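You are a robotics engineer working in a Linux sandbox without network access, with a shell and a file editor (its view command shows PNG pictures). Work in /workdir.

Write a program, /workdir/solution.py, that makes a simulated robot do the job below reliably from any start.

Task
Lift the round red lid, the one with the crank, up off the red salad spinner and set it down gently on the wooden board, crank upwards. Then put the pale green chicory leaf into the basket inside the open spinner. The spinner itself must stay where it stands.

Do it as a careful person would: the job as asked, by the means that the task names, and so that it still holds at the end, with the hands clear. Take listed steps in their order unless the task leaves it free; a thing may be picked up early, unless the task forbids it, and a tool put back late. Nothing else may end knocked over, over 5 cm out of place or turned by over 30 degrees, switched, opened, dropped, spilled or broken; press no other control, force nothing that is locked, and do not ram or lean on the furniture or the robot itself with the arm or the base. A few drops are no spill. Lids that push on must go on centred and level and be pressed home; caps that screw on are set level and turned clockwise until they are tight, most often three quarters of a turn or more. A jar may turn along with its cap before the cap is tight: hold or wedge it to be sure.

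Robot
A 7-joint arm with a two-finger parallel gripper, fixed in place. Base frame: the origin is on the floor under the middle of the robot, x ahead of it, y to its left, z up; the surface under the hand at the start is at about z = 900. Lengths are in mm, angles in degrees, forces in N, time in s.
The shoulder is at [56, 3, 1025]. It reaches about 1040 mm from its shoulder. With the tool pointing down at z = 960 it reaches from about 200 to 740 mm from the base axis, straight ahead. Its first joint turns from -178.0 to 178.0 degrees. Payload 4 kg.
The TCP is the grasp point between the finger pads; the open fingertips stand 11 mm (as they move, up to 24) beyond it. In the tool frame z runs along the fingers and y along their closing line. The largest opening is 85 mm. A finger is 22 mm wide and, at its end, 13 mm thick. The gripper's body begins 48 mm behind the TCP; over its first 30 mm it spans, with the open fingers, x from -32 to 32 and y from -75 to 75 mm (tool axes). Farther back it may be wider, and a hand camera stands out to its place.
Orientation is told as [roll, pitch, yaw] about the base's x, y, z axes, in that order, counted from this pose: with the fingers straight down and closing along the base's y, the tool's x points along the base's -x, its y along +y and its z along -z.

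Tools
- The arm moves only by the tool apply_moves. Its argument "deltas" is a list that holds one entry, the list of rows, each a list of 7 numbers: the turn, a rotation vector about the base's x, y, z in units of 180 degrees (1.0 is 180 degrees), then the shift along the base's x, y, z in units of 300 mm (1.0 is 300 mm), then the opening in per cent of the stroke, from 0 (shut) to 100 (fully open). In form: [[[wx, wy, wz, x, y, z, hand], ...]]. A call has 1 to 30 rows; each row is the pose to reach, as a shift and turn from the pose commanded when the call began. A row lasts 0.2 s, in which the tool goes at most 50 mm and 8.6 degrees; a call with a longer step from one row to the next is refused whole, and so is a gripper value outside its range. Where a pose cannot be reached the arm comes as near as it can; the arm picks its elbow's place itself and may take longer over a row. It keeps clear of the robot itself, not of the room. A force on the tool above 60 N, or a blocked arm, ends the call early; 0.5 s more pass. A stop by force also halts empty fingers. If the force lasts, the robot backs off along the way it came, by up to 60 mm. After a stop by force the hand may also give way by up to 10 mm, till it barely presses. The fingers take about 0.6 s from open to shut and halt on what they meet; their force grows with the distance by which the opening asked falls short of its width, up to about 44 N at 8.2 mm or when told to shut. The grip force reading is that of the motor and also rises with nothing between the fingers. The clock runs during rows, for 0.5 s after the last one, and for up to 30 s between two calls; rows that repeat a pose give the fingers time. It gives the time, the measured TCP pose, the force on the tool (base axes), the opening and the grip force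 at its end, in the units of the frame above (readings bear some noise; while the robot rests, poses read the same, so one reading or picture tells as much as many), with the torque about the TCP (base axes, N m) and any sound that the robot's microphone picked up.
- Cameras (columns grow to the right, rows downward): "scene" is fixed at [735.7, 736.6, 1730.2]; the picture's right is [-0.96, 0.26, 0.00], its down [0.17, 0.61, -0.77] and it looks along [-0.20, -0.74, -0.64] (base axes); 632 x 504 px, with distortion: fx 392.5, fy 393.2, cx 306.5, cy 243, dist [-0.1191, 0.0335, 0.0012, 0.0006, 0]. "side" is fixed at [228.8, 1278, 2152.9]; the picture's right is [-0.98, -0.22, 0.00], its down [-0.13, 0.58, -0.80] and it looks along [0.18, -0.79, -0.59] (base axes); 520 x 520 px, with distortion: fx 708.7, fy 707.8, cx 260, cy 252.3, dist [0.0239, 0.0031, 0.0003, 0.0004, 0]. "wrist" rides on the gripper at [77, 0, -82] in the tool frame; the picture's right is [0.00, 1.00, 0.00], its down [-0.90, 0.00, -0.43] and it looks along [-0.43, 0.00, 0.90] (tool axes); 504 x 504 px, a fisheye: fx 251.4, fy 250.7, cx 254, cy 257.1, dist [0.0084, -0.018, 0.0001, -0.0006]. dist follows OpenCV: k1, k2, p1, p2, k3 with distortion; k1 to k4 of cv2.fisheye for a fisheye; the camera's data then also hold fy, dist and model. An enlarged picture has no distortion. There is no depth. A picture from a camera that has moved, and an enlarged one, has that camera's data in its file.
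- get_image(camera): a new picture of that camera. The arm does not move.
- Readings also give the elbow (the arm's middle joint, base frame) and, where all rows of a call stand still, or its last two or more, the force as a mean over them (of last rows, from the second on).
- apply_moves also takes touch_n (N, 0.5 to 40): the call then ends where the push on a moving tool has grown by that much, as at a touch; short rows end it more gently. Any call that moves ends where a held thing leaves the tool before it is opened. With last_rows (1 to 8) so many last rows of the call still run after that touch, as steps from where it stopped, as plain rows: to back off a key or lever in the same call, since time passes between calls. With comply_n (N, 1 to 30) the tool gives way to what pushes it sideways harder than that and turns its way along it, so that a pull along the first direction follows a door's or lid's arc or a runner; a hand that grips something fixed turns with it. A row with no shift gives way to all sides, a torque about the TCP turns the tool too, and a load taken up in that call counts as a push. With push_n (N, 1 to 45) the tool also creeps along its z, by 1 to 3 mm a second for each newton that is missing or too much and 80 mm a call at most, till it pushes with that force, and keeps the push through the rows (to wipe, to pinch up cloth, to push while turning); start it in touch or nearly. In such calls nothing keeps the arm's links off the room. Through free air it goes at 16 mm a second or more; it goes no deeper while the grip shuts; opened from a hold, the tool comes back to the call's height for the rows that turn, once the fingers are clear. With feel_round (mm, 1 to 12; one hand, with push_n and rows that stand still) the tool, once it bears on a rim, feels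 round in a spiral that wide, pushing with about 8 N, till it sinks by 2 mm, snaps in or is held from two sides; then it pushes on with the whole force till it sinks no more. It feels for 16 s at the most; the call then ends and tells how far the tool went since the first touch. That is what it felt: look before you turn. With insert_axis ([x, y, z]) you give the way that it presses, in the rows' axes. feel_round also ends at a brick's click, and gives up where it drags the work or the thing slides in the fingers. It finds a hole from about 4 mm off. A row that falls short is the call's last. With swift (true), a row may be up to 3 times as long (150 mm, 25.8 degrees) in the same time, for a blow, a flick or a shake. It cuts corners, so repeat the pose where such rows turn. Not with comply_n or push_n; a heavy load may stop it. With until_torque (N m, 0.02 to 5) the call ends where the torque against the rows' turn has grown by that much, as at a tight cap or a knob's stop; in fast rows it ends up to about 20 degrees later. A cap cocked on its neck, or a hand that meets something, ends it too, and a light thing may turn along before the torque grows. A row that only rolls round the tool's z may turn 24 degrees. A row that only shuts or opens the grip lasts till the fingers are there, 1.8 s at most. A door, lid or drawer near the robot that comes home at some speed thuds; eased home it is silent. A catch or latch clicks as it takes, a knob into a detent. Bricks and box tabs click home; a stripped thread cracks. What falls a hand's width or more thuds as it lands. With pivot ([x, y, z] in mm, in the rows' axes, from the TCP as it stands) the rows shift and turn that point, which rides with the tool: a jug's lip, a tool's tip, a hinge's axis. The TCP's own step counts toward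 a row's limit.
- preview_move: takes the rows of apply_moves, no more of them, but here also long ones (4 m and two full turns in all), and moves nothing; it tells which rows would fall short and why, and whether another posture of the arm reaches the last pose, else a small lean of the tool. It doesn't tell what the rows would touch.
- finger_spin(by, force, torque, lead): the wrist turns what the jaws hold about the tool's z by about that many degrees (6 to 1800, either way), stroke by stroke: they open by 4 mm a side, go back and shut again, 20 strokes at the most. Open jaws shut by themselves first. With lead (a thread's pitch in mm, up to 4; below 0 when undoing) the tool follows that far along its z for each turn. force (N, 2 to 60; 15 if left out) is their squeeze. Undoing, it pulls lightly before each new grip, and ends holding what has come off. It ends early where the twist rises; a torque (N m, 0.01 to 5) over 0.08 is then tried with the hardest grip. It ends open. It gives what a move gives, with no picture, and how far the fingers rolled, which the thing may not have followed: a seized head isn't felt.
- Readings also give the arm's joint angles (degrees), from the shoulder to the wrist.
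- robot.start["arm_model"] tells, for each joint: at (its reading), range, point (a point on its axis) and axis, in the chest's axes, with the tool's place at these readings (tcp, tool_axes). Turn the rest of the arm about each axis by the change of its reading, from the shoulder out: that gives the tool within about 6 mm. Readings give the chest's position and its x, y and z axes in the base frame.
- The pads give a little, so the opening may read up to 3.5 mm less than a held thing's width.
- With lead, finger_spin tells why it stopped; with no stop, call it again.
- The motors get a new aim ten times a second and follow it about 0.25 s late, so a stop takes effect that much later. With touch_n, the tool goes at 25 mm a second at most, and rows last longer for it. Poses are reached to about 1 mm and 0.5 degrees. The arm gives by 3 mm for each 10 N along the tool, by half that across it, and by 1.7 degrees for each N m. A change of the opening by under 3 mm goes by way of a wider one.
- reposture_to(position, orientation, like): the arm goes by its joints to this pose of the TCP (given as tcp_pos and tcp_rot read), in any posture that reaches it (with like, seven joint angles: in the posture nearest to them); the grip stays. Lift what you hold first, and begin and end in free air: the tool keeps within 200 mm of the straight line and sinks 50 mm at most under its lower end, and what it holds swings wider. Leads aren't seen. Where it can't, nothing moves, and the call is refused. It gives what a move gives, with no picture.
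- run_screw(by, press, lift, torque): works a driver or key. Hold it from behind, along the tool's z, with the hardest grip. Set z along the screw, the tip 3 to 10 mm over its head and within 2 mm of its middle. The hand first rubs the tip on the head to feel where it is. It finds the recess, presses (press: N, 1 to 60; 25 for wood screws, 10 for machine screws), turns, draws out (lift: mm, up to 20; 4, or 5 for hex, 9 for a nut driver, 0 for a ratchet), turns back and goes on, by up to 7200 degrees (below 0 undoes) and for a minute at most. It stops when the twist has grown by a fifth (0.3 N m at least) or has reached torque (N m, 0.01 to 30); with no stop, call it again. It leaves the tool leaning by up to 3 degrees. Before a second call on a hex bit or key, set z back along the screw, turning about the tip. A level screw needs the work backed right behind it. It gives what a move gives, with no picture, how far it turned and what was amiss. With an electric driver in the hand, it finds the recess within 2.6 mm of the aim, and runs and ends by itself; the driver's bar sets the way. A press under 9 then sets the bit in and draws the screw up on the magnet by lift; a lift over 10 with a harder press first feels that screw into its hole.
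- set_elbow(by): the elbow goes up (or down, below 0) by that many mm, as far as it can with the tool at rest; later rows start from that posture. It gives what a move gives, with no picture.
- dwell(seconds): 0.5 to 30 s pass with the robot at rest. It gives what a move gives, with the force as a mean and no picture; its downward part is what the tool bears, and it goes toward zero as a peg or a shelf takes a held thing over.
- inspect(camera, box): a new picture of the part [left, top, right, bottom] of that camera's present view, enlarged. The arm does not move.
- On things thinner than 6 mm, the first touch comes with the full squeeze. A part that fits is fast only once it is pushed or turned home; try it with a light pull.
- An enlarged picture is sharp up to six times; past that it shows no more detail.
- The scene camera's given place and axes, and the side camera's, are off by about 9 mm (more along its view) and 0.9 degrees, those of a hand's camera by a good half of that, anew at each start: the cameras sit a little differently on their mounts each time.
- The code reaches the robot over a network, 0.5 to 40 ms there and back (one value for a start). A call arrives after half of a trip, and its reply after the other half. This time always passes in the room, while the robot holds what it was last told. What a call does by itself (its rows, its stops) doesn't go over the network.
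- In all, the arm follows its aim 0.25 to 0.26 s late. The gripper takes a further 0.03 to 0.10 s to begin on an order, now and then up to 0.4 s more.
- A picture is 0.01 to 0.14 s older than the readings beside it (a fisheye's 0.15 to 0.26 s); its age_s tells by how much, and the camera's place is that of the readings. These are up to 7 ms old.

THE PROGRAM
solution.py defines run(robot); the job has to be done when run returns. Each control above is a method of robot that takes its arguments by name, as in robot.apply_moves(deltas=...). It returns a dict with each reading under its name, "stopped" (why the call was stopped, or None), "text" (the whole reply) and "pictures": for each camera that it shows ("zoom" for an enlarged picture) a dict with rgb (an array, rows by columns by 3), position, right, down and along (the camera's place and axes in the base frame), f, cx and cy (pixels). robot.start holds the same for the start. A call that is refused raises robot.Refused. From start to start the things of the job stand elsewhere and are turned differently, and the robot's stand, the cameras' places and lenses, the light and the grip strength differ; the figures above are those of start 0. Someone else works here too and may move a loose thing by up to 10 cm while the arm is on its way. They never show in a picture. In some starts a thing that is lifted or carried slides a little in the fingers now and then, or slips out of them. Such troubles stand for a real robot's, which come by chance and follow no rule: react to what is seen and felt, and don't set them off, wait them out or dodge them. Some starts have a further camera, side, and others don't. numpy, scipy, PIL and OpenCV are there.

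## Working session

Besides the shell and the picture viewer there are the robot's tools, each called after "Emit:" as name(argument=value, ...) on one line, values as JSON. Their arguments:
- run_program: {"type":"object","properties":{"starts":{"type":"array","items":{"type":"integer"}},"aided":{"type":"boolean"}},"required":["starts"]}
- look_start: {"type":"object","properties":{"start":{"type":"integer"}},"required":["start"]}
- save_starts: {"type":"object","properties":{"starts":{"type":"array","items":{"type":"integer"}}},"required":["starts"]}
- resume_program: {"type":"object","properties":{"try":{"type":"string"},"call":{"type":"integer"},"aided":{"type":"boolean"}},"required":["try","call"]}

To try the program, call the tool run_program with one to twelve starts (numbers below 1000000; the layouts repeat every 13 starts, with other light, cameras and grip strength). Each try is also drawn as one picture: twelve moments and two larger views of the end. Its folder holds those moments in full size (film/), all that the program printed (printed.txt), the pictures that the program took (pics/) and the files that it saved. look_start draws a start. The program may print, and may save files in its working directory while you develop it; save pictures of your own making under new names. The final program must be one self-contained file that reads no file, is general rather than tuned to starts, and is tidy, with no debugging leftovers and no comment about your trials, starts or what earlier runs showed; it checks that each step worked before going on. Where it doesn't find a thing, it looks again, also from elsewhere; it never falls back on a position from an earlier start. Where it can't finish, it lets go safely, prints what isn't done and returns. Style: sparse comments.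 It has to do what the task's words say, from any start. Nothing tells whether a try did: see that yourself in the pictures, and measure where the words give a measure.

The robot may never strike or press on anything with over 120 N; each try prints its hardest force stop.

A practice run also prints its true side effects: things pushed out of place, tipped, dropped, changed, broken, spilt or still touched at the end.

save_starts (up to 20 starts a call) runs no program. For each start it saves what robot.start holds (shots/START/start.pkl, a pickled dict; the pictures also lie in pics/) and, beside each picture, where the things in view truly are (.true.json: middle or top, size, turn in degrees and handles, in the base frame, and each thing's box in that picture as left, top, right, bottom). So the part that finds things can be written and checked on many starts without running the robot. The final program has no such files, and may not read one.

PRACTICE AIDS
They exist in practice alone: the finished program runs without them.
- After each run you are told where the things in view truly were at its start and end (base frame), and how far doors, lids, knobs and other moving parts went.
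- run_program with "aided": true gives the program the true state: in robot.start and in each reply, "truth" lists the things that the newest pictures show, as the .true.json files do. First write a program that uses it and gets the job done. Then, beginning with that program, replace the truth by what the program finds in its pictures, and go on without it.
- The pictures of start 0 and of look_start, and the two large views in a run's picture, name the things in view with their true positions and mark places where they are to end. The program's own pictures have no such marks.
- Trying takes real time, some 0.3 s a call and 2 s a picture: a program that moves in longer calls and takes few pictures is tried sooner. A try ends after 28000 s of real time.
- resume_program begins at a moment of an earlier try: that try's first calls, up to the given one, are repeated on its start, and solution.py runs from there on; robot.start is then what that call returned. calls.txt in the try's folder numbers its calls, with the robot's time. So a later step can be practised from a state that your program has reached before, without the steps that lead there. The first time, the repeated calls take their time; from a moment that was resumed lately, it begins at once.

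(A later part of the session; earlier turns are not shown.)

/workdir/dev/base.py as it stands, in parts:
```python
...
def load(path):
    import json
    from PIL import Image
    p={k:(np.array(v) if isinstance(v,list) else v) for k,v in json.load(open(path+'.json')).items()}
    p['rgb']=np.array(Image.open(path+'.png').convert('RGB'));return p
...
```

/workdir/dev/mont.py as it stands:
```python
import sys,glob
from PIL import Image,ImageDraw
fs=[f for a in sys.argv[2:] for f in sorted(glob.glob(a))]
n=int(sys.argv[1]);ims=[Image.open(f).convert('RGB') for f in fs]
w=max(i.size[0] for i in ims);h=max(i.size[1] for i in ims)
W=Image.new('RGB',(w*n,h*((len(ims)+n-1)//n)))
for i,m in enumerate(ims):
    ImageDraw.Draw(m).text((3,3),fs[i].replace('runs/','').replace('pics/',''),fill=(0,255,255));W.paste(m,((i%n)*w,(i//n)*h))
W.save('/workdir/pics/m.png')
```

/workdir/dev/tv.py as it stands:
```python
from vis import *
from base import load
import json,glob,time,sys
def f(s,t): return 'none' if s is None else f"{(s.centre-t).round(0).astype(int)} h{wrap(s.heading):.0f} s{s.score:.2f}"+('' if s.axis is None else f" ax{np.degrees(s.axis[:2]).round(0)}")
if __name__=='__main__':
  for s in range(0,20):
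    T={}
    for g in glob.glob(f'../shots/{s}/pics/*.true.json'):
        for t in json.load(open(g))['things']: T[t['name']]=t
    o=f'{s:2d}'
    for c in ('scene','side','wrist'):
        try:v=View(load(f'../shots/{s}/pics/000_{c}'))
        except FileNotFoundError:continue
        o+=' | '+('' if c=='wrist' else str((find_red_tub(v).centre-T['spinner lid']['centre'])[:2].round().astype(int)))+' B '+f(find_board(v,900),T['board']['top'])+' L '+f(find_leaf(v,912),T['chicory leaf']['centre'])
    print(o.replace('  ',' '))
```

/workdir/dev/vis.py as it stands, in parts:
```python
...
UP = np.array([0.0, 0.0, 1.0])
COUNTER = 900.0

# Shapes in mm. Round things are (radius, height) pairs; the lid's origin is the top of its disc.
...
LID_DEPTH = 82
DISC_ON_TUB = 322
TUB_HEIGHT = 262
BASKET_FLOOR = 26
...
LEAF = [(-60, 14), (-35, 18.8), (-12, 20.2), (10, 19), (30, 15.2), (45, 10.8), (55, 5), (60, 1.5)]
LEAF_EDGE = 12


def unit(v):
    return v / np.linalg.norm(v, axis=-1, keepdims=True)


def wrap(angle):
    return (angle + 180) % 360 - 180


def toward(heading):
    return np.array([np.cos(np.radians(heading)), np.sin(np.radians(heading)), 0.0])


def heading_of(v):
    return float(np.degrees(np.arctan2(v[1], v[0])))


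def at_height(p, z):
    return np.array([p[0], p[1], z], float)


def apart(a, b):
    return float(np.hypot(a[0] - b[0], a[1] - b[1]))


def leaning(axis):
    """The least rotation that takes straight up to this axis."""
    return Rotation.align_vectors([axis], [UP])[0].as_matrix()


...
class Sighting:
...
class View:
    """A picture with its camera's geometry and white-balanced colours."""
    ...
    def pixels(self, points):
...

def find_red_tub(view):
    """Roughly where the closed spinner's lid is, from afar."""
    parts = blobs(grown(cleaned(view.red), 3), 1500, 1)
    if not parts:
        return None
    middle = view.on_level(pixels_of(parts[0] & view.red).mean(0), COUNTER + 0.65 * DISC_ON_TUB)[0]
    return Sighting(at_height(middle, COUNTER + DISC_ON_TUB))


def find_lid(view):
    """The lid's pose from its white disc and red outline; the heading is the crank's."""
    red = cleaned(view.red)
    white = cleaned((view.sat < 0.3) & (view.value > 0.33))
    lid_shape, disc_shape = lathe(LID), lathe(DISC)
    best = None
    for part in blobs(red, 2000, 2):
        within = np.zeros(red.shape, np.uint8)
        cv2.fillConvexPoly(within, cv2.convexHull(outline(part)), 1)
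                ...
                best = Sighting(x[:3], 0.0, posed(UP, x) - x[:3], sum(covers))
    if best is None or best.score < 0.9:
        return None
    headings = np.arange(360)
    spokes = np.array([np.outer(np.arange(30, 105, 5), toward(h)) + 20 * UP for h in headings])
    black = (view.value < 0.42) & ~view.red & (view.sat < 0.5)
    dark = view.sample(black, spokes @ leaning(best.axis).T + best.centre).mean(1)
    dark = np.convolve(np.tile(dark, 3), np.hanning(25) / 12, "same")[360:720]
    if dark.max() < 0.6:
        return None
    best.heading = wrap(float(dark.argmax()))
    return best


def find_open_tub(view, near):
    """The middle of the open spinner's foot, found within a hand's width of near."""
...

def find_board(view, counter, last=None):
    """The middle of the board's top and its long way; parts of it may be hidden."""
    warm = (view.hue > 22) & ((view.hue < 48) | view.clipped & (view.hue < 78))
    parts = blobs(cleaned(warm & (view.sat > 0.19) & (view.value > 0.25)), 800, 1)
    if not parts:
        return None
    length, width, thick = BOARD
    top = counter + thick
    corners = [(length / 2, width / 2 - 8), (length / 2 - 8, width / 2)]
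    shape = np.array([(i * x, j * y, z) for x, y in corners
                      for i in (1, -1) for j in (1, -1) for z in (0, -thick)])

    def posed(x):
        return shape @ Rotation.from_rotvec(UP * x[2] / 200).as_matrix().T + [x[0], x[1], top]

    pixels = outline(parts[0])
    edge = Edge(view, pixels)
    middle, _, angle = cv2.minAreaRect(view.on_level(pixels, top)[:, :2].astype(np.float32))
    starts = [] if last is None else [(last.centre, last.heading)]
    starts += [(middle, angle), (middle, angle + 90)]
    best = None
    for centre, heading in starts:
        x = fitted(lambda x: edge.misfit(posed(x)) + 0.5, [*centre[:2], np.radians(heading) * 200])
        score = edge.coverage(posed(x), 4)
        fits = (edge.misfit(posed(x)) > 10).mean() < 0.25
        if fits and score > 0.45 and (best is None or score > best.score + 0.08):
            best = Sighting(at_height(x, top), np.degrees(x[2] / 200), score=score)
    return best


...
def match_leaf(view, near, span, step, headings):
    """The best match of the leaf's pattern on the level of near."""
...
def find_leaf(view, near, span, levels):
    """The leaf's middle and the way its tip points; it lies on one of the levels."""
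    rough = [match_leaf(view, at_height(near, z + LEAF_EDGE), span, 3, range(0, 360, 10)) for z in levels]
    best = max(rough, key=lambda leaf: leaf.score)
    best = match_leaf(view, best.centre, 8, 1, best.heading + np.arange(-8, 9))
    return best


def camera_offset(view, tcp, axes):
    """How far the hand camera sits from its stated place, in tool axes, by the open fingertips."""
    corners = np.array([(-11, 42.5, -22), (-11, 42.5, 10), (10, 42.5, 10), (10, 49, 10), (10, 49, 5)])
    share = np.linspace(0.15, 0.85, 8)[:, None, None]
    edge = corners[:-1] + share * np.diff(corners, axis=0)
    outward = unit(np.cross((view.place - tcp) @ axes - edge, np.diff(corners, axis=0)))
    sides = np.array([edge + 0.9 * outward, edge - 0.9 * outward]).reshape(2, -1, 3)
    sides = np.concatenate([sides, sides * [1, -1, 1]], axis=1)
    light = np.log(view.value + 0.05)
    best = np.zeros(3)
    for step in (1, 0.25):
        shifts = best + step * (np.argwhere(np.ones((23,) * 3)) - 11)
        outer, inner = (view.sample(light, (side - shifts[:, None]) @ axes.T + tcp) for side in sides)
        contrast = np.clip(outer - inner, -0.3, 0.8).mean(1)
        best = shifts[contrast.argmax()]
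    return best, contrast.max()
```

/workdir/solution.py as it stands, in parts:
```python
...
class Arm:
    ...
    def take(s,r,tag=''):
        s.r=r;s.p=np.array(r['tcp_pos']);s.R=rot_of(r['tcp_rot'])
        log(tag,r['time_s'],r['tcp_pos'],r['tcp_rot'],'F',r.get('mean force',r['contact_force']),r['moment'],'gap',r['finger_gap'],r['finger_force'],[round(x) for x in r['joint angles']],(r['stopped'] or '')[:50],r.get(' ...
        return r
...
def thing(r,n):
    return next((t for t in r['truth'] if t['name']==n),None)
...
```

```bash
cd /workdir/dev; python3 - <<'EOF'
import pickle,numpy as np
for s in range(0,20):
    st=pickle.load(open(f'../shots/{s}/start.pkl','rb'))
    print(s,st['tcp_pos'],st['tcp_rot'],[round(x) for x in st['joint angles']],st['elbow'],st['chest position'],list(st['pictures']))
print(st['arm_model']['range'], list(st))
EOF
grep -h -E "^(carry|down|touch)" ../runs/006_start1/log.txt | cut -c1-170
cat > tv3.py <<'EOF'
from tv import *
import pickle
for s in range(0,20,2):
    T={}
    for g in glob.glob(f'../shots/{s}/pics/*.true.json'):
        for t in json.load(open(g))['things']: T[t['name']]=t
    st=pickle.load(open(f'../shots/{s}/start.pkl','rb'));L=np.array(T['chicory leaf']['centre']);o=''
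    for c in st['pictures']:
        v=View(st['pictures'][c]);uv=v.pixels([L+70*toward(45),L-70*toward(45),L+30*toward(135),L-30*toward(135)])
        cv2.fillConvexPoly(v.green,cv2.convexHull(uv.astype(np.int32)),0);cv2.polylines(v.green,[cv2.convexHull(uv.astype(np.int32))],True,0,5)
        o+=' | '+c+f(find_leaf(v,np.array([560,0,0.]),400,[900,960,1040]),L)
    print(s,o)
EOF
python3 tv3.py
```

```text
0 [370.4, -51.0, 1129.4] [0.0, -0.1, 0.1] [-127, -36, -64, 90, -33, 105, -122] [205.2, 205.9, 1361.3] [-0.1, 0.2, 1025.0] ['scene', 'wrist', 'side']
1 [493.1, -76.8, 1129.3] [0.0, 0.0, 0.0] [8, 18, 27, 71, -8, 93, -162] [191.7, 10.3, 1425.6] [0.2, -0.1, 1024.9] ['scene', 'wrist', 'side']
2 [372.0, -36.5, 1129.6] [0.0, 0.0, 0.0] [-73, 30, -106, 90, 30, 98, 149] [109.9, -205.8, 1393.9] [0.1, 0.1, 1024.8] ['scene', 'wrist', 'side']
3 [370.1, -51.1, 1129.3] [0.0, 0.0, 0.0] [62, 31, 117, 93, -28, 101, -127] [176.8, 192.6, 1380.3] [-0.1, -0.1, 1024.8] ['scene', 'wrist', 'side']
4 [492.9, -76.4, 1129.2] [0.0, 0.0, 0.0] [8, 18, 27, 71, -8, 93, -162] [192.4, 11.2, 1424.3] [-0.0, -0.0, 1024.9] ['scene', 'wrist', 'side']
5 [371.9, -36.4, 1129.1] [0.0, 0.0, 0.0] [-5, 0, 2, 91, 0, 89, -173] [61.8, -7.2, 1443.5] [-0.1, -0.1, 1024.9] ['scene', 'wrist', 'side']
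6 [493.0, -76.6, 1129.2] [-0.1, 0.0, 0.0] [9, 18, 29, 71, -8, 93, -162] [189.6, 17.3, 1424.1] [-0.1, -0.1, 1024.9] ['scene', 'wrist', 'side']
7 [371.7, -36.5, 1129.2] [0.0, 0.0, 0.0] [-5, 0, 2, 91, 0, 89, -173] [57.3, -1.3, 1446.4] [0.0, -0.1, 1024.9] ['scene', 'wrist', 'side']
8 [493.1, -76.6, 1129.4] [0.0, 0.0, 0.0] [8, 18, 27, 71, -8, 93, -162] [191.3, 10.4, 1422.3] [0.0, 0.1, 1024.6] ['scene', 'wrist', 'side']
9 [371.9, -36.4, 1129.3] [0.0, 0.0, 0.0] [108, -38, 63, 93, 34, 104, 139] [147.4, -239.3, 1364.0] [-0.1, -0.1, 1024.8] ['scene', 'wrist', 'side']
10 [493.3, -76.6, 1129.2] [0.0, 0.0, 0.0] [8, 18, 27, 71, -8, 93, -162] [190.4, 9.5, 1423.6] [-0.1, -0.1, 1024.8] ['scene', 'wrist', 'side']
11 [372.1, -36.4, 1129.3] [0.0, 0.0, 0.0] [108, -38, 63, 93, 34, 104, 139] [144.7, -239.1, 1360.9] [-0.0, 0.1, 1024.8] ['scene', 'wrist', 'side']
12 [371.7, -36.6, 1129.4] [0.0, 0.0, 0.0] [108, -38, 63, 93, 34, 104, 139] [148.1, -240.6, 1360.1] [-0.1, 0.1, 1024.9] ['scene', 'wrist', 'side']
13 [370.5, -50.8, 1129.2] [0.0, -0.1, 0.1] [-127, -36, -64, 90, -33, 105, -122] [201.5, 206.1, 1363.6] [0.1, -0.2, 1024.9] ['scene', 'wrist', 'side']
14 [493.2, -76.5, 1129.1] [0.0, 0.0, 0.0] [9, 18, 29, 71, -9, 93, -162] [191.3, 15.1, 1420.7] [-0.0, -0.3, 1024.8] ['scene', 'wrist', 'side']
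15 [372.0, -36.4, 1129.4] [0.0, 0.0, 0.0] [108, -38, 63, 93, 34, 104, 139] [148.0, -238.7, 1356.9] [0.0, 0.1, 1024.8] ['scene', 'wrist', 'side']
16 [370.2, -51.1, 1129.3] [0.0, 0.0, 0.0] [62, 31, 117, 93, -28, 101, -127] [176.0, 190.6, 1379.8] [-0.1, 0.0, 1024.7] ['scene', 'wrist', 'side']
17 [493.1, -76.5, 1129.3] [0.0, 0.0, 0.0] [8, 18, 27, 71, -8, 93, -162] [194.8, 10.1, 1425.2] [-0.1, 0.0, 1024.8] ['scene', 'wrist', 'side']
18 [372.0, -36.6, 1129.3] [0.0, 0.0, 0.0] [-5, 0, 2, 91, 0, 89, -173] [59.6, -6.4, 1443.5] [0.0, 0.0, 1024.9] ['scene', 'wrist', 'side']
19 [493.0, -76.5, 1129.3] [0.0, 0.0, 0.0] [9, 18, 29, 71, -9, 93, -162] [191.6, 13.6, 1424.3] [0.3, 0.1, 1024.7] ['scene', 'wrist', 'side']
[[-175.0, 175.0], [-126.0, 126.0], [-175.0, 175.0], [2.0, 145.0], [-175.0, 175.0], [-117.0, 117.0], [-175.0, 175.0]] ['stopped', 'text', 'time_s', 'tcp_pos', 'tcp_rot', 'contact_force', 'moment', 'finger_gap', 'finger_force', 'joint angles', 'elbow', 'chest position', 'chest axes', 'pictures', 'arm_model']
0  | scene[ -6 -66   5] h-166 s0.51 | wrist[341 196 145] h-154 s0.57 | side[-101   98    5] h32 s0.46
2  | scene[-131 -124  145] h-96 s0.49 | wrist[353 182 145] h-154 s0.56 | side[ -94 -381  145] h125 s0.46
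4  | scene[-13  13   5] h62 s0.53 | wrist[440 176 145] h-156 s0.53 | side[-207 -433  145] h177 s0.41
6  | scene[ -51 -140   65] h-59 s0.42 | wrist[439 169 145] h-156 s0.49 | side[-52  52  65] h59 s0.53
8  | scene[-241 -272   65] h-16 s0.39 | wrist[439 164 145] h-151 s0.49 | side[-3 29  5] h-154 s0.37
10  | scene[-77 -68   5] h163 s0.50 | wrist[437 169 145] h-152 s0.48 | side[431 -32   5] h-20 s0.56
12  | scene[ -6 -31   5] h-134 s0.50 | wrist[-220 -337    5] h-75 s0.34 | side[-163  -35    5] h103 s0.50
14  | scene[ 83 156 145] h-139 s0.59 | wrist[440 183 145] h-125 s0.45 | side[19 76  5] h-143 s0.56
16  | scene[-250 -425  145] h5 s0.42 | wrist[76 18  5] h-148 s0.34 | side[ -61 -228    5] h154 s0.33
18  | scene[ -55 -221    5] h152 s0.41 | wrist[368 228 145] h-126 s0.50 | side[-19  51  65] h-138 s0.54grep: ../runs/006_start1/log.txt: No such file or directory
```

```bash
cd /workdir; ls runs/006_start1; cut -c1-190 runs/006_start1/printed.txt | grep -E "carry|down|touch|off|lift" | head -20; head -c 600 runs/008_start3/calls.txt
```

```text
calls.txt
film
film.png
pics
printed.txt
solution.py
touch 16.9 [696.8, -300.4, 1237.5] [0.0, 80.0, -170.1] F [0.2, 0.4, 1.1] [-0.04, 0.0, 0.0] gap 53.1 0.0 [-26, 29, 33, 84, -102, 68, 106] stopped in row 15: the force on the tool changed b 
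lift 21.9 [696.7, -301.2, 1287.4] [1.0, 80.0, -169.1] F [0.25, 0.03, -7.08] [-0.02, 0.16, 0.0] gap 33.2 39.5 [-26, 27, 34, 77, -98, 68, 97]  
carry 27.9 [581.3, 171.7, 1288.3] [0.2, 80.2, -164.5] F [0.01, 0.29, -7.55] [-0.02, 0.14, -0.02] gap 33.2 40.2 [-24, -8, -38, 115, -168, 9, 164]  
down 32.4 [581.2, 171.9, 1045.0] [-0.3, 79.8, -165.3] F [-0.09, 0.01, -7.53] [-0.05, 0.15, -0.02] gap 32.8 39.8 [-114, -43, -110, 141, -163, 70, 135]  
touch 34.5 [581.6, 171.7, 1035.6] [-0.8, 80.6, -165.8] F [-0.5, 0.0, -7.0] [0.0, -0.01, -0.02] gap 32.8 39.7 [-116, -46, -111, 142, -165, 74, 134] stopped in row 8: the force on the tool cha
1 1.2 s apply_moves
2 8.9 s reposture_to
3 8.9 s get_image
4 8.9 s get_image
5 12.4 s apply_moves
6 12.4 s get_image
7 14.2 s apply_moves
8 14.2 s get_image
9 16.1 s apply_moves
10 18.9 s apply_moves
11 20.6 s apply_moves
12 20.6 s get_image
13 22.9 s apply_moves
14 24.6 s apply_moves
15 24.6 s get_image
16 24.7 s get_image
17 30.4 s apply_moves
18 30.4 s get_image
19 30.5 s get_image
20 33.4 s apply_moves
21 33.4 s get_image
22 36.5 s apply_moves
23 37.7 s dwell
24 39.9 s apply_moves
25 40.0 s get_image
26 41.1 s apply_moves
27 41.1 s get_image
28 43.5 s apply_moves
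29 43.5 s get_image
30 57.
```

```bash
cd /workdir/dev; cat > job.py <<'EOF'


class Trouble(Exception):
    """A step did not work."""


def pose(heading, tilt):
    """Tool axes with the fingers leaning from straight down toward heading, the camera on top."""
    return Rotation.from_euler("ZY", [heading, -tilt], degrees=True).as_matrix() @ np.diag([1, -1, -1])


def turn_between(start, end):
    return Rotation.from_matrix(end @ start.T).as_rotvec()


def tip_length(gap):
    """How far the fingertips stand beyond the TCP."""
    return float(np.interp(gap, [0, 39, 50, 68, 85], [24, 22.5, 20.8, 16.7, 11]))


class Arm:
    def __init__(self, robot):
        self.robot = robot
        self.shoulder = np.add(robot.start["chest position"], [60, 0, 0])
        self.opening = 100
        self.offset = np.zeros(3)
        self.read(robot.start)
        self.goal = self.tcp, self.axes

    def read(self, reply):
        self.tcp = np.array(reply["tcp_pos"], float)
        self.axes = Rotation.from_euler("xyz", reply["tcp_rot"], degrees=True).as_matrix() @ DOWN
        self.gap = reply["finger_gap"]
        self.load = -reply.get("mean force", reply["contact_force"])[2]

    def bearing(self, point):
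        return heading_of(point - self.shoulder)

    def stretch(self, point, axes):
        """The distance from shoulder to wrist."""
        return np.linalg.norm(point - HAND_LENGTH * axes[:, 2] - self.shoulder)

    def look(self, camera="wrist"):
        shift = self.axes @ self.offset if camera == "wrist" else 0
        return View(self.robot.get_image(camera=camera)["pictures"][camera], shift)

    def move(self, *way, step=30, touch=None):
        """Go through (point, axes) pairs and settle; True if a touch ended the move."""
        poses = [self.goal]
        for point, axes in way:
            start, start_axes = poses[-1]
            turn = turn_between(start_axes, axes)
            rows = int(max(np.linalg.norm(point - start) / step, np.linalg.norm(turn) / 0.11)) + 1
            poses += [(start + (point - start) * s, Rotation.from_rotvec(turn * s).as_matrix() @ start_axes)
                      for s in np.arange(1, rows + 1) / rows]
        poses = poses[1:] + poses[-1:] * 2
        for first in range(0, len(poses), 30):
            part = poses[first:first + 30]
            rows = [[*turn_between(self.goal[1], axes) / np.pi, *(point - self.goal[0]) / 300, self.opening]
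                    for point, axes in part]
            options = {"touch_n": touch} if touch else {}
            reply = self.robot.apply_moves(deltas=[np.array(rows).tolist()], **options)
            self.read(reply)
            self.goal = part[-1]
            astray = np.linalg.norm(self.tcp - self.goal[0]) + 100 * np.linalg.norm(turn_between(self.axes, self.goal[1]))
            if reply["stopped"] or astray > 12:
                self.goal = self.tcp, self.axes
                if touch and "force on the tool changed" in (reply["stopped"] or ""):
                    return True
                raise Trouble(reply["stopped"] or "the arm could not reach a pose")
        return False

    def shift(self, by, **options):
        return self.move((self.goal[0] + by, self.goal[1]), **options)

    def approach(self, *way):
        """A slow move through space that should be free."""
        if self.move(*way, step=10, touch=5):
            raise Trouble("something is in the way")

    def set_gap(self, gap):
        self.opening = float(np.clip(gap / 0.85, 0, 100))
        self.read(self.robot.apply_moves(deltas=[[[0, 0, 0, 0, 0, 0, self.opening]] * 4]))

    def overlook(self, bearing):
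        """Look over the counter from high up, with the elbow up and the wrist untwisted."""
        point, axes = at_height(self.shoulder + 420 * toward(bearing), CRUISE), pose(bearing, 35)
        angles = Rotation.from_matrix(axes @ DOWN).as_euler("xyz", degrees=True)
        self.read(self.robot.reposture_to(position=point.tolist(), orientation=angles.tolist(),
                                          like=[bearing, -3, 0, 70, 0, 80, 0]))
        self.goal = self.tcp, self.axes
        self.move((point, axes))

    def rise(self):
        """Straight up out of the clutter; the wrist cannot point straight down from high up."""
        point, axes = self.goal
        bearing = self.bearing(point)
        self.move((at_height(point, max(point[2], COUNTER + 290)), axes))
        lean = np.degrees(np.arcsin(np.clip(axes[:, 2] @ toward(bearing), -1, 1)))
        leant = Rotation.from_rotvec(np.radians(35 - lean) * toward(bearing - 90)).as_matrix() @ axes
        self.move((at_height(self.goal[0], max(point[2], CRUISE)), leant))


class Job:
    def __init__(self, robot):
        self.robot = robot
        self.arm = Arm(robot)
        self.fixed_cameras = [name for name in robot.start["pictures"] if name != "wrist"]
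        self.holding = False
        self.lid = self.board = self.tub = self.leaf = None
        self.board_from_afar = {}

    def search(self, finder, name, near=None):
        """Look from one place after another till the finder sees its thing."""
        bearings = [0, -30, 30, -60, 60]
        if near is not None:
            bearings.insert(0, self.arm.bearing(near))
        for bearing in bearings:
            self.arm.overlook(bearing)
            found = finder(self.arm.look())
            if found:
                return found
        raise Trouble(f"the {name} is not to be seen")

    def survey(self):
        arm = self.arm
        arm.set_gap(85)
        arm.rise()
        arm.overlook(0)
        arm.offset = camera_offset(arm.look(), arm.tcp, arm.axes)
        self.lid = self.search(find_lid, "lid")
        self.tub = at_height(self.lid.centre, COUNTER)
        self.locate_board()
        self.leaf = self.leaf_below(arm.look())

    def locate_board(self):
        self.board = self.search(find_board, "board", self.board and self.board.centre)
        self.board_from_afar = {name: find_board(self.arm.look(name), self.board) for name in self.fixed_cameras}

    def follow_board(self):
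        """Track the board with the fixed cameras while the lid hides it; True if it has moved."""
        for name, before in self.board_from_afar.items():
            now = before and find_board(self.arm.look(name), before)
            if not now:
                continue
            moved = apart(now.centre, before.centre) > 15
            if moved:
                self.board = Sighting(self.board.centre + now.centre - before.centre, now.heading)
                self.board_from_afar = {name: now}
            return moved
        return False

    def lid_place(self):
        """Near the board's middle, a little toward its free front edge and away from the leaf."""
        along, across = toward(self.board.heading), toward(self.board.heading + 90)
        place = self.board.centre + 14 * across * np.sign(across @ -self.board.centre)
        if self.leaf:
            place = place + 10 * along * np.sign(along @ (place - self.leaf.centre))
        return place + LID_DEPTH * UP

    def hub_pose(self, centre, heading, axis=UP):
        """The grip on the crank's hub, with the fingers' lower corners on the disc."""
        lean = leaning(axis)
        return centre + lean @ (HUB_GRIP[0] * toward(heading) + HUB_GRIP[1] * UP), lean @ pose(heading, HUB_TILT)

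    def easy_heading(self, centre, wanted, play):
        """The heading nearest to the wanted one at which the hub is well within reach."""
        for change in sorted(range(-play, play + 1, 5), key=abs):
            if 300 < self.arm.stretch(*self.hub_pose(centre, wanted + change)) < 700:
                return wanted + change
        raise Trouble("the lid or its place is out of reach")

    def view_lid(self):
        """Look at the lid from close by, again if it is not where it was expected."""
        arm = self.arm
        for _ in range(4):
            expected = self.lid.centre
            bearing = arm.bearing(expected)
            arm.move((expected - 130 * toward(bearing) + 150 * UP, pose(bearing, 50)))
            lid = find_lid(arm.look())
            self.lid = lid or self.search(find_lid, "lid", expected)
            if lid and apart(lid.centre, expected) < 40:
                return
        raise Trouble("the lid cannot be made out")

    def grip_lid(self):
        arm = self.arm
        self.view_lid()
        lid = self.lid
        inward = np.clip(wrap(arm.bearing(lid.centre) - lid.heading), -7, 7)
        heading = self.easy_heading(lid.centre, lid.heading + inward, 25)
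        for _ in range(3):
            point, axes = self.hub_pose(lid.centre, heading, lid.axis)
            arm.move((point - 60 * toward(heading) + 65 * UP, axes))
            expected, lid = lid, find_lid(arm.look())
            if not lid:
                raise Trouble("the lid cannot be made out")
            if apart(lid.centre, expected.centre) < 15:
                break
        self.lid = lid
        point, axes = self.hub_pose(lid.centre, heading, lid.axis)
        arm.set_gap(55)
        arm.approach((point + 35 * UP, axes), (point + 12 * UP, axes))
        if not arm.move((point - 15 * UP, axes), step=1.5, touch=2):
            raise Trouble("the lid is not where it was seen")
        arm.set_gap(0)
        self.holding = True
        if abs(arm.gap - HUB) > 5:
            raise Trouble("the fingers missed the lid's hub")
        if apart(lid.centre, self.tub) < 60 and lid.centre[2] > COUNTER + TUB_HEIGHT:
            self.tub = at_height(lid.centre, COUNTER)
        arm.shift(12 * UP, step=4)
        if not 4 < arm.load < 13:
            raise Trouble("the lid did not come up freely")
        return heading

    def bear_down(self):
        """Lower a touching thing till its support carries it."""
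        for _ in range(20):
            self.arm.shift(-1.2 * UP)
            if self.arm.load < 1:
                return
        raise Trouble("the lid does not come to rest")

    def move_lid(self):
        arm = self.arm
        heading = self.grip_lid()
        height = max(arm.tcp[2], self.lid_place()[2] + 40) + 38
        if apart(arm.tcp, self.lid_place()) > 150:
            height = max(height, COUNTER + DISC_ON_TUB + 65)
        arm.move((at_height(arm.goal[0], height), pose(heading, HUB_TILT)), step=15)
        for clearance in (height, 50, 50):
            moved = self.follow_board()
            place = self.lid_place()
            heading = self.easy_heading(place, heading, 45)
            point, axes = self.hub_pose(place, heading)
            if clearance == height or moved:
                arm.move((at_height(point, arm.goal[0][2]), axes))
            if clearance != height:
                arm.move((point + clearance * UP, axes), step=25)
        self.lid = Sighting(place, heading)
        if not arm.move((point - 30 * UP, axes), step=2.5, touch=6):
            raise Trouble("the board is not where it was seen")
        if arm.load > 1:
            self.bear_down()
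        self.release()
        self.view_lid()
        if not self.lid_on_board():
            raise Trouble("the lid does not rest on the board")

    def lid_on_board(self):
        self.follow_board()
        off = self.lid.centre - self.lid_place()
        return np.hypot(*off[:2]) < 45 and abs(off[2]) < 14 and self.lid.axis[2] > np.cos(np.radians(7))

    def release(self):
        self.arm.set_gap(min(self.arm.gap + 20, 85))
        self.holding = False
        self.arm.shift(40 * UP - 10 * self.arm.axes[:, 2], step=15)

    def leaf_below(self, view):
        ahead = self.arm.shoulder + 480 * toward(self.arm.bearing(self.arm.tcp))
        return find_leaf(view, ahead, 350, COUNTER + np.array([0, 25, 60, 110, 160]))

    def leaf_heading(self):
        """Along the leaf, with the camera on the side away from the lid."""
        away = toward(self.leaf.heading) @ (self.leaf.centre - self.lid.centre)
        return self.leaf.heading + (0 if away > 0 else 180)

    def roll(self, start, end):
        """Waypoints between (point, heading, tilt) ends that keep the wrist from winding up."""
        twists = [wrap(heading - self.arm.bearing(point)) for point, heading, _ in (start, end)]
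        way = []
        for s in (0.33, 0.67, 1):
            point, twist, tilt = ((1 - s) * a + s * b for a, b in zip((start[0], twists[0], start[2]), (end[0], twists[1], end[2])))
            way.append((point, pose(self.arm.bearing(point) + twist, tilt)))
        return way

    def grip_leaf(self):
        arm = self.arm
        arm.set_gap(85)
        self.leaf = self.search(self.leaf_below, "leaf", self.leaf and self.leaf.centre)
        heading = self.leaf_heading()
        above = at_height(self.leaf.centre, COUNTER + 290)
        arm.move(*self.roll((arm.tcp, arm.bearing(arm.tcp), 35), (above, heading, 0)))
        for height in (170, 90, 90, 90, 90):
            expected = self.leaf
            heading += wrap(2 * (expected.heading - heading)) / 2
            arm.approach((at_height(expected.centre, arm.goal[0][2]), pose(heading, 0)),
                         (expected.centre + height * UP, pose(heading, 0)))
            levels = np.unique(np.maximum(expected.centre[2] - LEAF_EDGE + np.arange(-48, 49, 16), COUNTER))
            self.leaf = find_leaf(arm.look(), expected.centre, 130, levels)
            if not self.leaf:
                raise Trouble("the leaf is not where it was seen")
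            if height < 100 and apart(self.leaf.centre, expected.centre) < 8:
                break
        leaf = self.leaf
        heading += wrap(2 * (leaf.heading - heading)) / 2
        point, axes = leaf.centre - 5 * toward(leaf.heading), pose(heading, 0)
        arm.set_gap(56)
        arm.approach((point + 70 * UP, axes), (point + 25 * UP, axes))
        if not arm.move((point - 15 * UP, axes), step=1.5, touch=2):
            raise Trouble("the leaf is not where it was seen")
        support = arm.tcp[2] - tip_length(arm.gap)
        seen = find_leaf(arm.look(), arm.tcp, 30, [support])
        if not seen or abs((seen.centre - arm.tcp) @ axes[:, 1]) > 7 or apart(seen.centre, arm.tcp) > 22:
            raise Trouble("the leaf is not between the fingers")
        # The fingertips move outward as they close and must not scrape the counter.
        arm.move((at_height(point, support + tip_length(LEAF_WIDTH) + 0.8), axes))
        for gap in (45, 40, 36, 29):
            arm.set_gap(gap)
        self.holding = True
        if not 32 < arm.gap < 44:
            raise Trouble("the fingers missed the leaf")
        arm.shift(40 * UP, step=10)
        return heading

    def way_into_basket(self):
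        """Poses down the tub's axis, as upright as the arm's reach allows."""
        bearing = self.arm.bearing(self.tub)
        way = []
        for back, height in ((50, 340), (10, 230), (5, 130), (5, 70), (5, 35)):
            point = self.tub - back * toward(bearing) + height * UP
            tilts = np.arange(max(0.25 * (height - 200), 0), 60)
            tilt = next((t for t in tilts if self.arm.stretch(point, pose(bearing, t)) < 729), None)
            if tilt is None:
                raise Trouble("the basket is out of reach")
            way.append((point, pose(bearing, tilt)))
        return way

    def follow_tub(self):
        tub = find_open_tub(self.arm.look(), self.tub)
        moved = bool(tub) and apart(tub.centre, self.tub) > 20
        if moved:
            self.tub = tub.centre
        return moved

    def move_leaf(self):
        arm = self.arm
        heading = self.grip_leaf()
        above = at_height(arm.goal[0], max(COUNTER + 260, arm.goal[0][2]))
        bearing = arm.bearing(self.tub)
        front = self.tub - 200 * toward(bearing) + 350 * UP
        arm.move((above, arm.goal[1]), *self.roll((above, heading, 0), (front, bearing, 30)))
        self.follow_tub()
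        way = self.way_into_basket()
        arm.move(way[0])
        if self.follow_tub():
            way = self.way_into_basket()
        try:
            arm.approach(*way[:-1])
            arm.move(way[-1], step=2.5, touch=2.5)
            arm.set_gap(arm.gap + 18)
            self.holding = False
        finally:
            arm.move(*[step for step in way[::-1] if step[0][2] > arm.tcp[2] + 5] or way[:1], step=20)
        if not self.leaf_in_basket():
            raise Trouble("the leaf is not to be seen in the basket")

    def leaf_in_basket(self):
        arm = self.arm
        arm.set_gap(85)
        for step in self.way_into_basket()[:2]:
            arm.move(step)
            leaf = find_leaf(arm.look(), self.tub, 90, [COUNTER + BASKET_FLOOR])
            if leaf:
                break
        arm.move(self.way_into_basket()[0])
        return bool(leaf)

    def let_go(self):
        """Put down whatever is still held, open the hand and leave."""
        arm = self.arm
        if self.holding and arm.gap > 30:
            arm.move((at_height(arm.goal[0], COUNTER), arm.goal[1]), step=4, touch=6)
        self.release()
        arm.rise()

    def attempt(self, step):
        for _ in range(4):
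            try:
                return step()
            except (Trouble, self.robot.Refused) as trouble:
                print(f"{step.__name__}: {trouble}")
                self.let_go()
        raise Trouble(f"{step.__name__} failed")


def run(robot):
    job = Job(robot)
    job.survey()
    job.attempt(job.move_lid)
    job.attempt(job.move_leaf)
    job.arm.overlook(0)
EOF
python3 - <<'EOF'
s=open('vis.py').read()
i=s.index('def find_red_tub');j=s.index('def find_lid')
s=s[:i]+s[j:]
s=s.replace('COUNTER = 900.0\n','DOWN = np.diag([-1.0, 1.0, -1.0])\nCOUNTER = 900.0\nCRUISE = COUNTER + 420\nHAND_LENGTH = 310\n')
s=s.replace('LEAF_EDGE = 12\n','LEAF_EDGE = 12\nLEAF_WIDTH = 39\nHUB = 33\nHUB_GRIP = (-9, 15)\nHUB_TILT = 77\n')
s=s.replace('''    best = match_leaf(view, best.centre, 8, 1, best.heading + np.arange(-8, 9))
    return best
''','''    best = match_leaf(view, best.centre, 8, 1, best.heading + np.arange(-8, 9))
    return best if best.score > 0.55 else None
''')
s=s.replace('return best, contrast.max()','return best').replace('np.ones((23,) * 3)) - 11','np.ones((31,) * 3)) - 15')
s=s.replace('def find_board(view, counter, last=None):','def find_board(view, last=None):').replace('top = counter + thick','top = COUNTER + thick')
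s=s.replace('''    if dark.max() < 0.6:
        return None
''','')
open('vis.py','w').write(s)
EOF
cat > dbg.py <<'EOF'


def _log(*a):
    with open('log.txt','a') as f: print(*a,file=f)
_T={}
def _wrapf(name,truth,dz):
    f=globals()[name]
    def g(*a,**k):
        s=f(*a,**k);t=_T.get(truth)
        if s is None:_log('  >',name,None)
        elif isinstance(s,Sighting):
            c=None if t is None else np.array(t.get('centre',t.get('top')))+[0,0,dz]
            _log('  >',name,s.centre.round(1),'h%.0f s%.2f'%(wrap(s.heading),s.score),'' if s.axis is None else np.degrees(s.axis[:2]).round(1),'' if c is None else f'err {(s.centre-c).round(1)}')
        else:_log('  >',name,s)
        return s
    g.__name__=name;globals()[name]=g
for _n in (('find_lid','spinner lid',39),('find_board','board',0),('find_leaf','chicory leaf',5),('find_open_tub','inside of the spinner basket',-26),('camera_offset','',0)):_wrapf(*_n)
class _Robot:
    def __init__(s,r):
        s.r=r;s.start=r.start;s.Refused=r.Refused;s.n=0
        for t in r.start.get('truth',[]):_T[t['name']]=t
    def __getattr__(s,n):
        def call(**k):
            import sys
            who=[];fr=sys._getframe(1)
            while fr and len(who)<3: who.append(fr.f_code.co_name);fr=fr.f_back
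            r=getattr(s.r,n)(**k);s.n+=1;o=''
            for t in r.get('truth',[]):
                _T[t['name']]=t
                if 'tcp_pos' in r and t['name'] in('spinner lid','chicory leaf') and np.linalg.norm(np.array(t['centre'])-r['tcp_pos'])<90:
                    o+=f" rel {(np.array(t['centre'])-r['tcp_pos']).round(1)} t{t.get('tilt')}"
            if 'tcp_pos' in r and n!='get_image':
                _log(s.n,'<'.join(w for w in who if w!='move'),r['time_s'],r['tcp_pos'],'Fz',r.get('mean force',r['contact_force'])[2],'gap',r['finger_gap'],r['finger_force'],str([round(x) for x in r['joint angles']]).replace(' ',''),(r['stopped'] or '')[:60],r.get('sound',''),o)
            else:_log(s.n,n,k.get('camera',''))
            return r
        return call
_run=run
def run(robot):
    _run(_Robot(robot))
EOF
cat > mk.sh <<'EOF'
cd /workdir/dev
if [ "$1" = dbg ]; then cat vis.py job.py dbg.py > ../solution.py; else cat vis.py job.py > ../solution.py; fi
python3 -m py_compile ../solution.py; rm -rf ../__pycache__
EOF
sh mk.sh dbg
```

```text
(no output)
```

Emit:
run_program(starts=[4], aided=true)

```text
start 4: the program crashed; ended at 160 s after 77 calls; force stops 0; side effects: none; picture: runs/013_start4/film.png
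truly, at the start (base frame, mm): spinner lid middle [705.0, -299.0, 1183.0], turned -141.0 degrees; board top [597.0, 166.0, 922.0], turned -135.0 degrees; chicory leaf middle [395.0, 28.0, 907.0], turned -135.0 degrees; spiral slicer frame middle [463.0, -200.0, 980.0], turned -90.0 degrees; slicer crank middle [458.0, -269.0, 1004.0], turned to 0.0 degrees (shut 0.0, open 360.0); slicer carriage middle [458.0, -271.0, 951.0], slid to 0.0 (shut 0.0, open 95.0); flat slicer frame middle [307.0, -204.0, 917.0], turned -94.0 degrees; handled box grater middle [785.0, -117.0, 1003.0], turned 153.0 degrees; salad spinner middle [706.0, -298.0, 1031.0], turned -135.0 degrees; wooden board middle [597.0, 166.0, 911.0], turned -135.0 degrees; worn spatula middle [830.0, -105.0, 995.0], turned -28.0 degrees; spinner crank middle [799.0, -269.0, 1263.0], turned to -0.0 degrees (shut 0.0, open 360.0); black scoop middle [798.0, -56.0, 980.0], turned -24.0 degrees; shallow pull-out bin middle [409.0, -76.0, 748.0], slid to 0.0 (shut 0.0, open 220.0); deep pull-out bin middle [498.0, 12.0, 736.0], slid to 0.0 (shut 0.0, open 220.0); cream spatula middle [863.0, -115.0, 961.0], turned -26.0 degrees
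truly, at the end (base frame, mm): spinner lid middle [600.0, 184.0, 965.0], turned -154.0 degrees; chicory leaf middle [395.0, 28.0, 907.0], turned -135.0 degrees; spinner crank middle [698.0, 191.0, 1045.0], turned to -0.2 degrees (shut 0.0, open 360.0); wooden board middle [597.0, 166.0, 911.0], turned -135.0 degrees
truly, parts that move: slicer crank turns from 0 (shut) to 360 (open) degrees: 0 at the start, 0 to 0 on the way, 0 at the end; slicer carriage slides from 0 (shut) to 95 (open) mm: 0 at the start, 0 to 0 on the way, 0 at the end; spinner crank turns from 0 (shut) to 360 (open) degrees: -0 at the start, -1.5 to 0.1 on the way, -0.2 at the end; shallow pull-out bin slides from 0 (shut) to 220 (open) mm: 0 at the start, 0 to 0 on the way, 0 at the end; deep pull-out bin slides from 0 (shut) to 220 (open) mm: 0 at the start, 0 to 0 on the way, 0 at the end; mill crank turns from 0 (shut) to 360 (open) degrees: -0 at the start, -0 to -0 on the way, -0 at the end; spinner basket turns from 0 (shut) to 360 (open) degrees: 0 at the start, 0 to 0 on the way, 0 at the end; short tweezers leg turns from 0 (shut) to 6 (open) degrees: -0 at the start, -0 to -0 on the way, -0 at the end
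move_lid: the lid or its place is out of reach
move_lid: the lid cannot be made out
move_lid: the lid or its place is out of reach
move_lid: the lid cannot be made out
Traceback (most recent call last):
  File "solution.py", line 773, in run
    _run(_Robot(robot))
    ~~~~^^^^^^^^^^^^^^^
  File "solution.py", line 732, in run
    job.attempt(job.move_lid)
    ~~~~~~~~~~~^^^^^^^^^^^^^^
  File "solution.py", line 726, in attempt
    raise Trouble(f"{step.__name__} failed")
<run_path>.Trouble: move_lid failed
```

```bash
cd /workdir; cut -c1-200 runs/013_start4/log.txt | head -75
```

```text
1 set_gap<survey<run 1.4 [492.9, -76.4, 1129.2] Fz 0.2 gap 85.1 0.1 [8,18,27,71,-8,93,-162]   
2 rise<survey 2.9 [493.3, -76.4, 1189.3] Fz 0.42 gap 85.1 0.0 [6,19,28,58,-9,104,-162]   
3 rise<survey 5.0 [493.0, -76.5, 1320.2] Fz 0.36 gap 85.1 0.0 [16,-4,23,70,3,80,-172]   
4 overlook<survey<run 14.4 [480.1, -0.3, 1320.0] Fz 0.1 gap 85.1 0.0 [0,-6,1,71,0,80,0]   
5 overlook<survey 15.5 [479.4, 0.0, 1320.1] Fz 0.22 gap 85.1 0.0 [0,-6,0,72,0,80,0]   
6 get_image wrist
  > camera_offset [-1.5 -1.5 -2. ]
7 overlook<search<survey 20.1 [480.0, -0.2, 1320.0] Fz -0.3 gap 85.1 0.0 [0,-6,1,71,0,80,0]   
8 overlook<search 21.9 [479.9, -0.2, 1320.0] Fz 0.25 gap 85.1 0.1 [0,-6,1,71,0,80,0]   
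9 get_image wrist
  > find_lid [ 706.  -299.9 1214.9] h17 s1.31 [-0.   0.2] err [ 1.  -0.9 -7.1]
10 overlook<search<locate_board 23.2 [479.9, -0.2, 1320.0] Fz -0.7 gap 85.1 0.0 [0,-6,1,71,0,80,0]   
11 overlook<search 24.3 [479.9, -0.2, 1320.0] Fz 0.02 gap 85.1 0.1 [0,-6,1,71,0,80,0]   
12 get_image wrist
  > find_board [596.9 167.1 922. ] h45 s0.92  err [-0.1  1.1  0. ]
13 get_image scene
  > find_board [599.  195.8 922. ] h45 s1.00  err [ 2.  29.8  0. ]
14 get_image side
  > find_board [602.7 171.7 922. ] h45 s1.00  err [5.7 5.7 0. ]
15 get_image wrist
  > find_leaf [398.   31.9 912. ] h-136 s0.84  err [3.  3.9 0. ]
16 view_lid<grip_lid 33.0 [587.5, -245.5, 1363.9] Fz 0.57 gap 85.1 0.0 [-13,7,16,61,-5,62,3]   
17 get_image wrist
  > find_lid [ 703.4 -297.3 1222.1] h19 s1.61 [-3.  1.] err [-1.6  1.7  0.1]
18 grip_lid<move_lid 36.1 [635.1, -311.0, 1301.1] Fz -0.07 gap 85.1 0.1 [-63,23,-15,79,-79,59,98]   
19 get_image wrist
  > find_lid [ 700.1 -299.2 1227.6] h18 s1.28 [1.4 0.3] err [-4.9 -0.2  5.6]
20 set_gap<grip_lid<move_lid 38.1 [634.9, -311.1, 1301.2] Fz 0.02 gap 55.1 0.1 [-63,23,-15,79,-79,59,98]   
21 approach<grip_lid 42.4 [692.0, -300.6, 1254.6] Fz 0.08 gap 55.1 0.1 [-56,28,-14,76,-75,52,95]    rel [ 13.    1.6 -71.6] t0
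22 grip_lid<move_lid 46.0 [691.8, -300.9, 1237.2] Fz 0.8 gap 55.1 0.1 [-56,28,-15,78,-77,51,99] stopped in row 15: the force on the tool changed by as much    rel [ 13.2   1.9 -54.2] t0
23 set_gap<grip_lid<move_lid 47.7 [691.6, -300.9, 1238.4] Fz 2.44 gap 33.7 44.4 [-56,28,-15,78,-77,51,99]    rel [ 13.4   2.9 -55.4] t0
24 shift<grip_lid 49.6 [691.8, -300.6, 1248.7] Fz -7.36 gap 33.7 44.1 [-56,28,-14,76,-75,52,96]    rel [ 13.2   2.6 -55.7] t0
25 move_lid<attempt 51.2 [691.8, -301.1, 1286.7] Fz -7.33 gap 33.7 44.3 [-56,27,-14,72,-74,54,91]    rel [ 14.2   3.1 -55.7] t1
26 get_image scene
  > find_board [599.2 196.2 922. ] h45 s1.00  err [ 2.2 30.2  0. ]
27 move_lid<attempt 58.0 [584.5, 186.1, 1287.3] Fz -7.51 gap 33.7 44.1 [-79,-47,-60,105,-78,29,38]    rel [ 14.5  -0.1 -55.3] t1
28 get_image scene
  > find_board [602.4 197.7 922. ] h45 s0.72  err [ 5.4 31.7  0. ]
29 move_lid<attempt 61.2 [585.5, 183.7, 1068.6] Fz -7.94 gap 33.7 44.4 [-89,-72,-75,129,-136,40,74]    rel [ 14.5  -0.7 -54.6] t0
30 get_image scene
  > find_board None
31 get_image side
  > find_board [ -188.9 -1044.7   922. ] h112 s0.81  err [ -785.9 -1210.7     0. ]
32 let_go<attempt 65.5 [585.8, 184.7, 1020.3] Fz -5.0 gap 33.7 44.2 [-91,-80,-80,132,-145,43,74] stopped in row 15: the force on the tool changed by as much    rel [ 14.2  -0.7 -55.3] t0
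33 set_gap<release<let_go 67.1 [585.0, 185.2, 1020.1] Fz -0.9 gap 53.4 0.0 [-91,-80,-80,132,-145,43,74]    rel [ 15.   -1.2 -55.1] t0
34 shift<release 68.7 [575.5, 185.4, 1062.5] Fz 0.23 gap 53.4 0.1 [-88,-73,-76,131,-138,40,75]   
35 rise<let_go 71.4 [574.5, 185.0, 1188.8] Fz 0.39 gap 53.4 0.0 [-79,-52,-69,120,-112,23,68]   
36 rise<let_go 74.4 [574.8, 185.4, 1318.6] Fz 0.33 gap 53.4 0.1 [-91,-31,-76,68,-27,66,6]   
37 view_lid<grip_lid 78.3 [581.2, -243.7, 1376.1] Fz 0.05 gap 53.4 0.0 [-160,-18,-101,56,-38,73,21]   
38 get_image wrist
  > find_lid None
39 overlook<search<view_lid 85.3 [440.9, -177.8, 1319.9] Fz 0.5 gap 53.4 0.0 [-27,-6,-1,72,-1,79,1]   
40 overlook<search 86.5 [440.4, -177.1, 1320.1] Fz -0.07 gap 53.4 0.1 [-27,-6,-2,71,0,80,0]   
41 get_image wrist
  > find_lid [603.1 192.7 998.9] h2 s1.75 [ 0.3 -0.5] err [ 3.1  8.7 -5.1]
42 view_lid<grip_lid 90.4 [480.1, 148.7, 1148.1] Fz -0.25 gap 53.4 0.1 [-1,-13,-15,118,-16,25,15]   
43 get_image wrist
  > find_lid [ 599.   185.5 1002.6] h3 s1.83 [-1.3  0.1] err [-1.   1.5 -1.4]
44 grip_lid<move_lid 96.8 [529.1, 185.9, 1082.3] Fz 0.15 gap 53.4 0.1 [52,16,4,139,125,61,-159]   
45 get_image wrist
  > find_lid None
46 set_gap<release<let_go 98.7 [529.1, 185.7, 1082.2] Fz 0.02 gap 73.6 0.0 [52,16,4,139,124,61,-159]   
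47 shift<release 100.2 [519.6, 185.1, 1124.7] Fz 0.21 gap 73.6 0.0 [53,8,4,136,117,57,-147]   
48 rise<let_go 101.7 [519.9, 187.0, 1189.8] Fz 0.08 gap 73.6 0.1 [53,-1,3,128,106,52,-129]   
49 rise<let_go 104.3 [519.9, 185.9, 1319.1] Fz 0.6 gap 73.6 0.1 [52,0,9,77,39,70,-38]   
50 view_lid<grip_lid 106.5 [475.8, 143.4, 1152.3] Fz -0.45 gap 73.6 0.1 [56,-17,26,120,30,29,-29]   
51 get_image wrist
  > find_lid [ 599.2  186.  1001.9] h2 s1.86 [-1.3 -0. ] err [-0.8  2.  -2.1]
52 grip_lid<move_lid 110.5 [529.6, 187.1, 1082.2] Fz 0.25 gap 73.6 0.0 [31,18,-22,137,121,68,-153]   
53 get_image wrist
  > find_lid [ 596.4  184.5 1009. ] h5 s1.39 [ 1.1 -0.1] err [-3.6  0.5  5. ]
54 set_gap<grip_lid<move_lid 112.3 [529.6, 187.0, 1082.1] Fz 0.01 gap 55.3 0.0 [31,18,-22,137,121,69,-154]   
55 approach<grip_lid 116.6 [587.3, 184.5, 1036.2] Fz 0.26 gap 55.3 0.0 [25,27,-19,132,131,67,-157]    rel [ 12.7  -0.5 -71.2] t0
56 grip_lid<move_lid 120.0 [587.1, 185.1, 1019.5] Fz 0.5 gap 55.3 0.3 [25,30,-19,133,132,70,-160] stopped in row 14: the force on the tool changed by as much    rel [ 12.9  -1.1 -54.5] t0
57 set_gap<grip_lid<move_lid 121.5 [587.3, 184.7, 1020.4] Fz 2.48 gap 33.6 44.2 [25,30,-19,133,132,70,-160]    rel [ 12.7  -0.7 -55.4] t0
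```

```bash
cd /workdir; python3 dev/mont.py 3 runs/013_start4/pics/009_wrist.png runs/013_start4/pics/017_wrist.png runs/013_start4/pics/019_wrist.png runs/013_start4/pics/028_scene.png runs/013_start4/pics/030_scene.png runs/013_start4/pics/031_side.png runs/013_start4/pics/041_wrist.png runs/013_start4/pics/043_wrist.png runs/013_start4/pics/045_wrist.png
```

```text
Traceback (most recent call last):
  File "/workdir/dev/mont.py", line 5, in <module>
    w=max(i.size[0] for i in ims);h=max(i.size[1] for i in ims)
ValueError: max() iterable argument is empty
```

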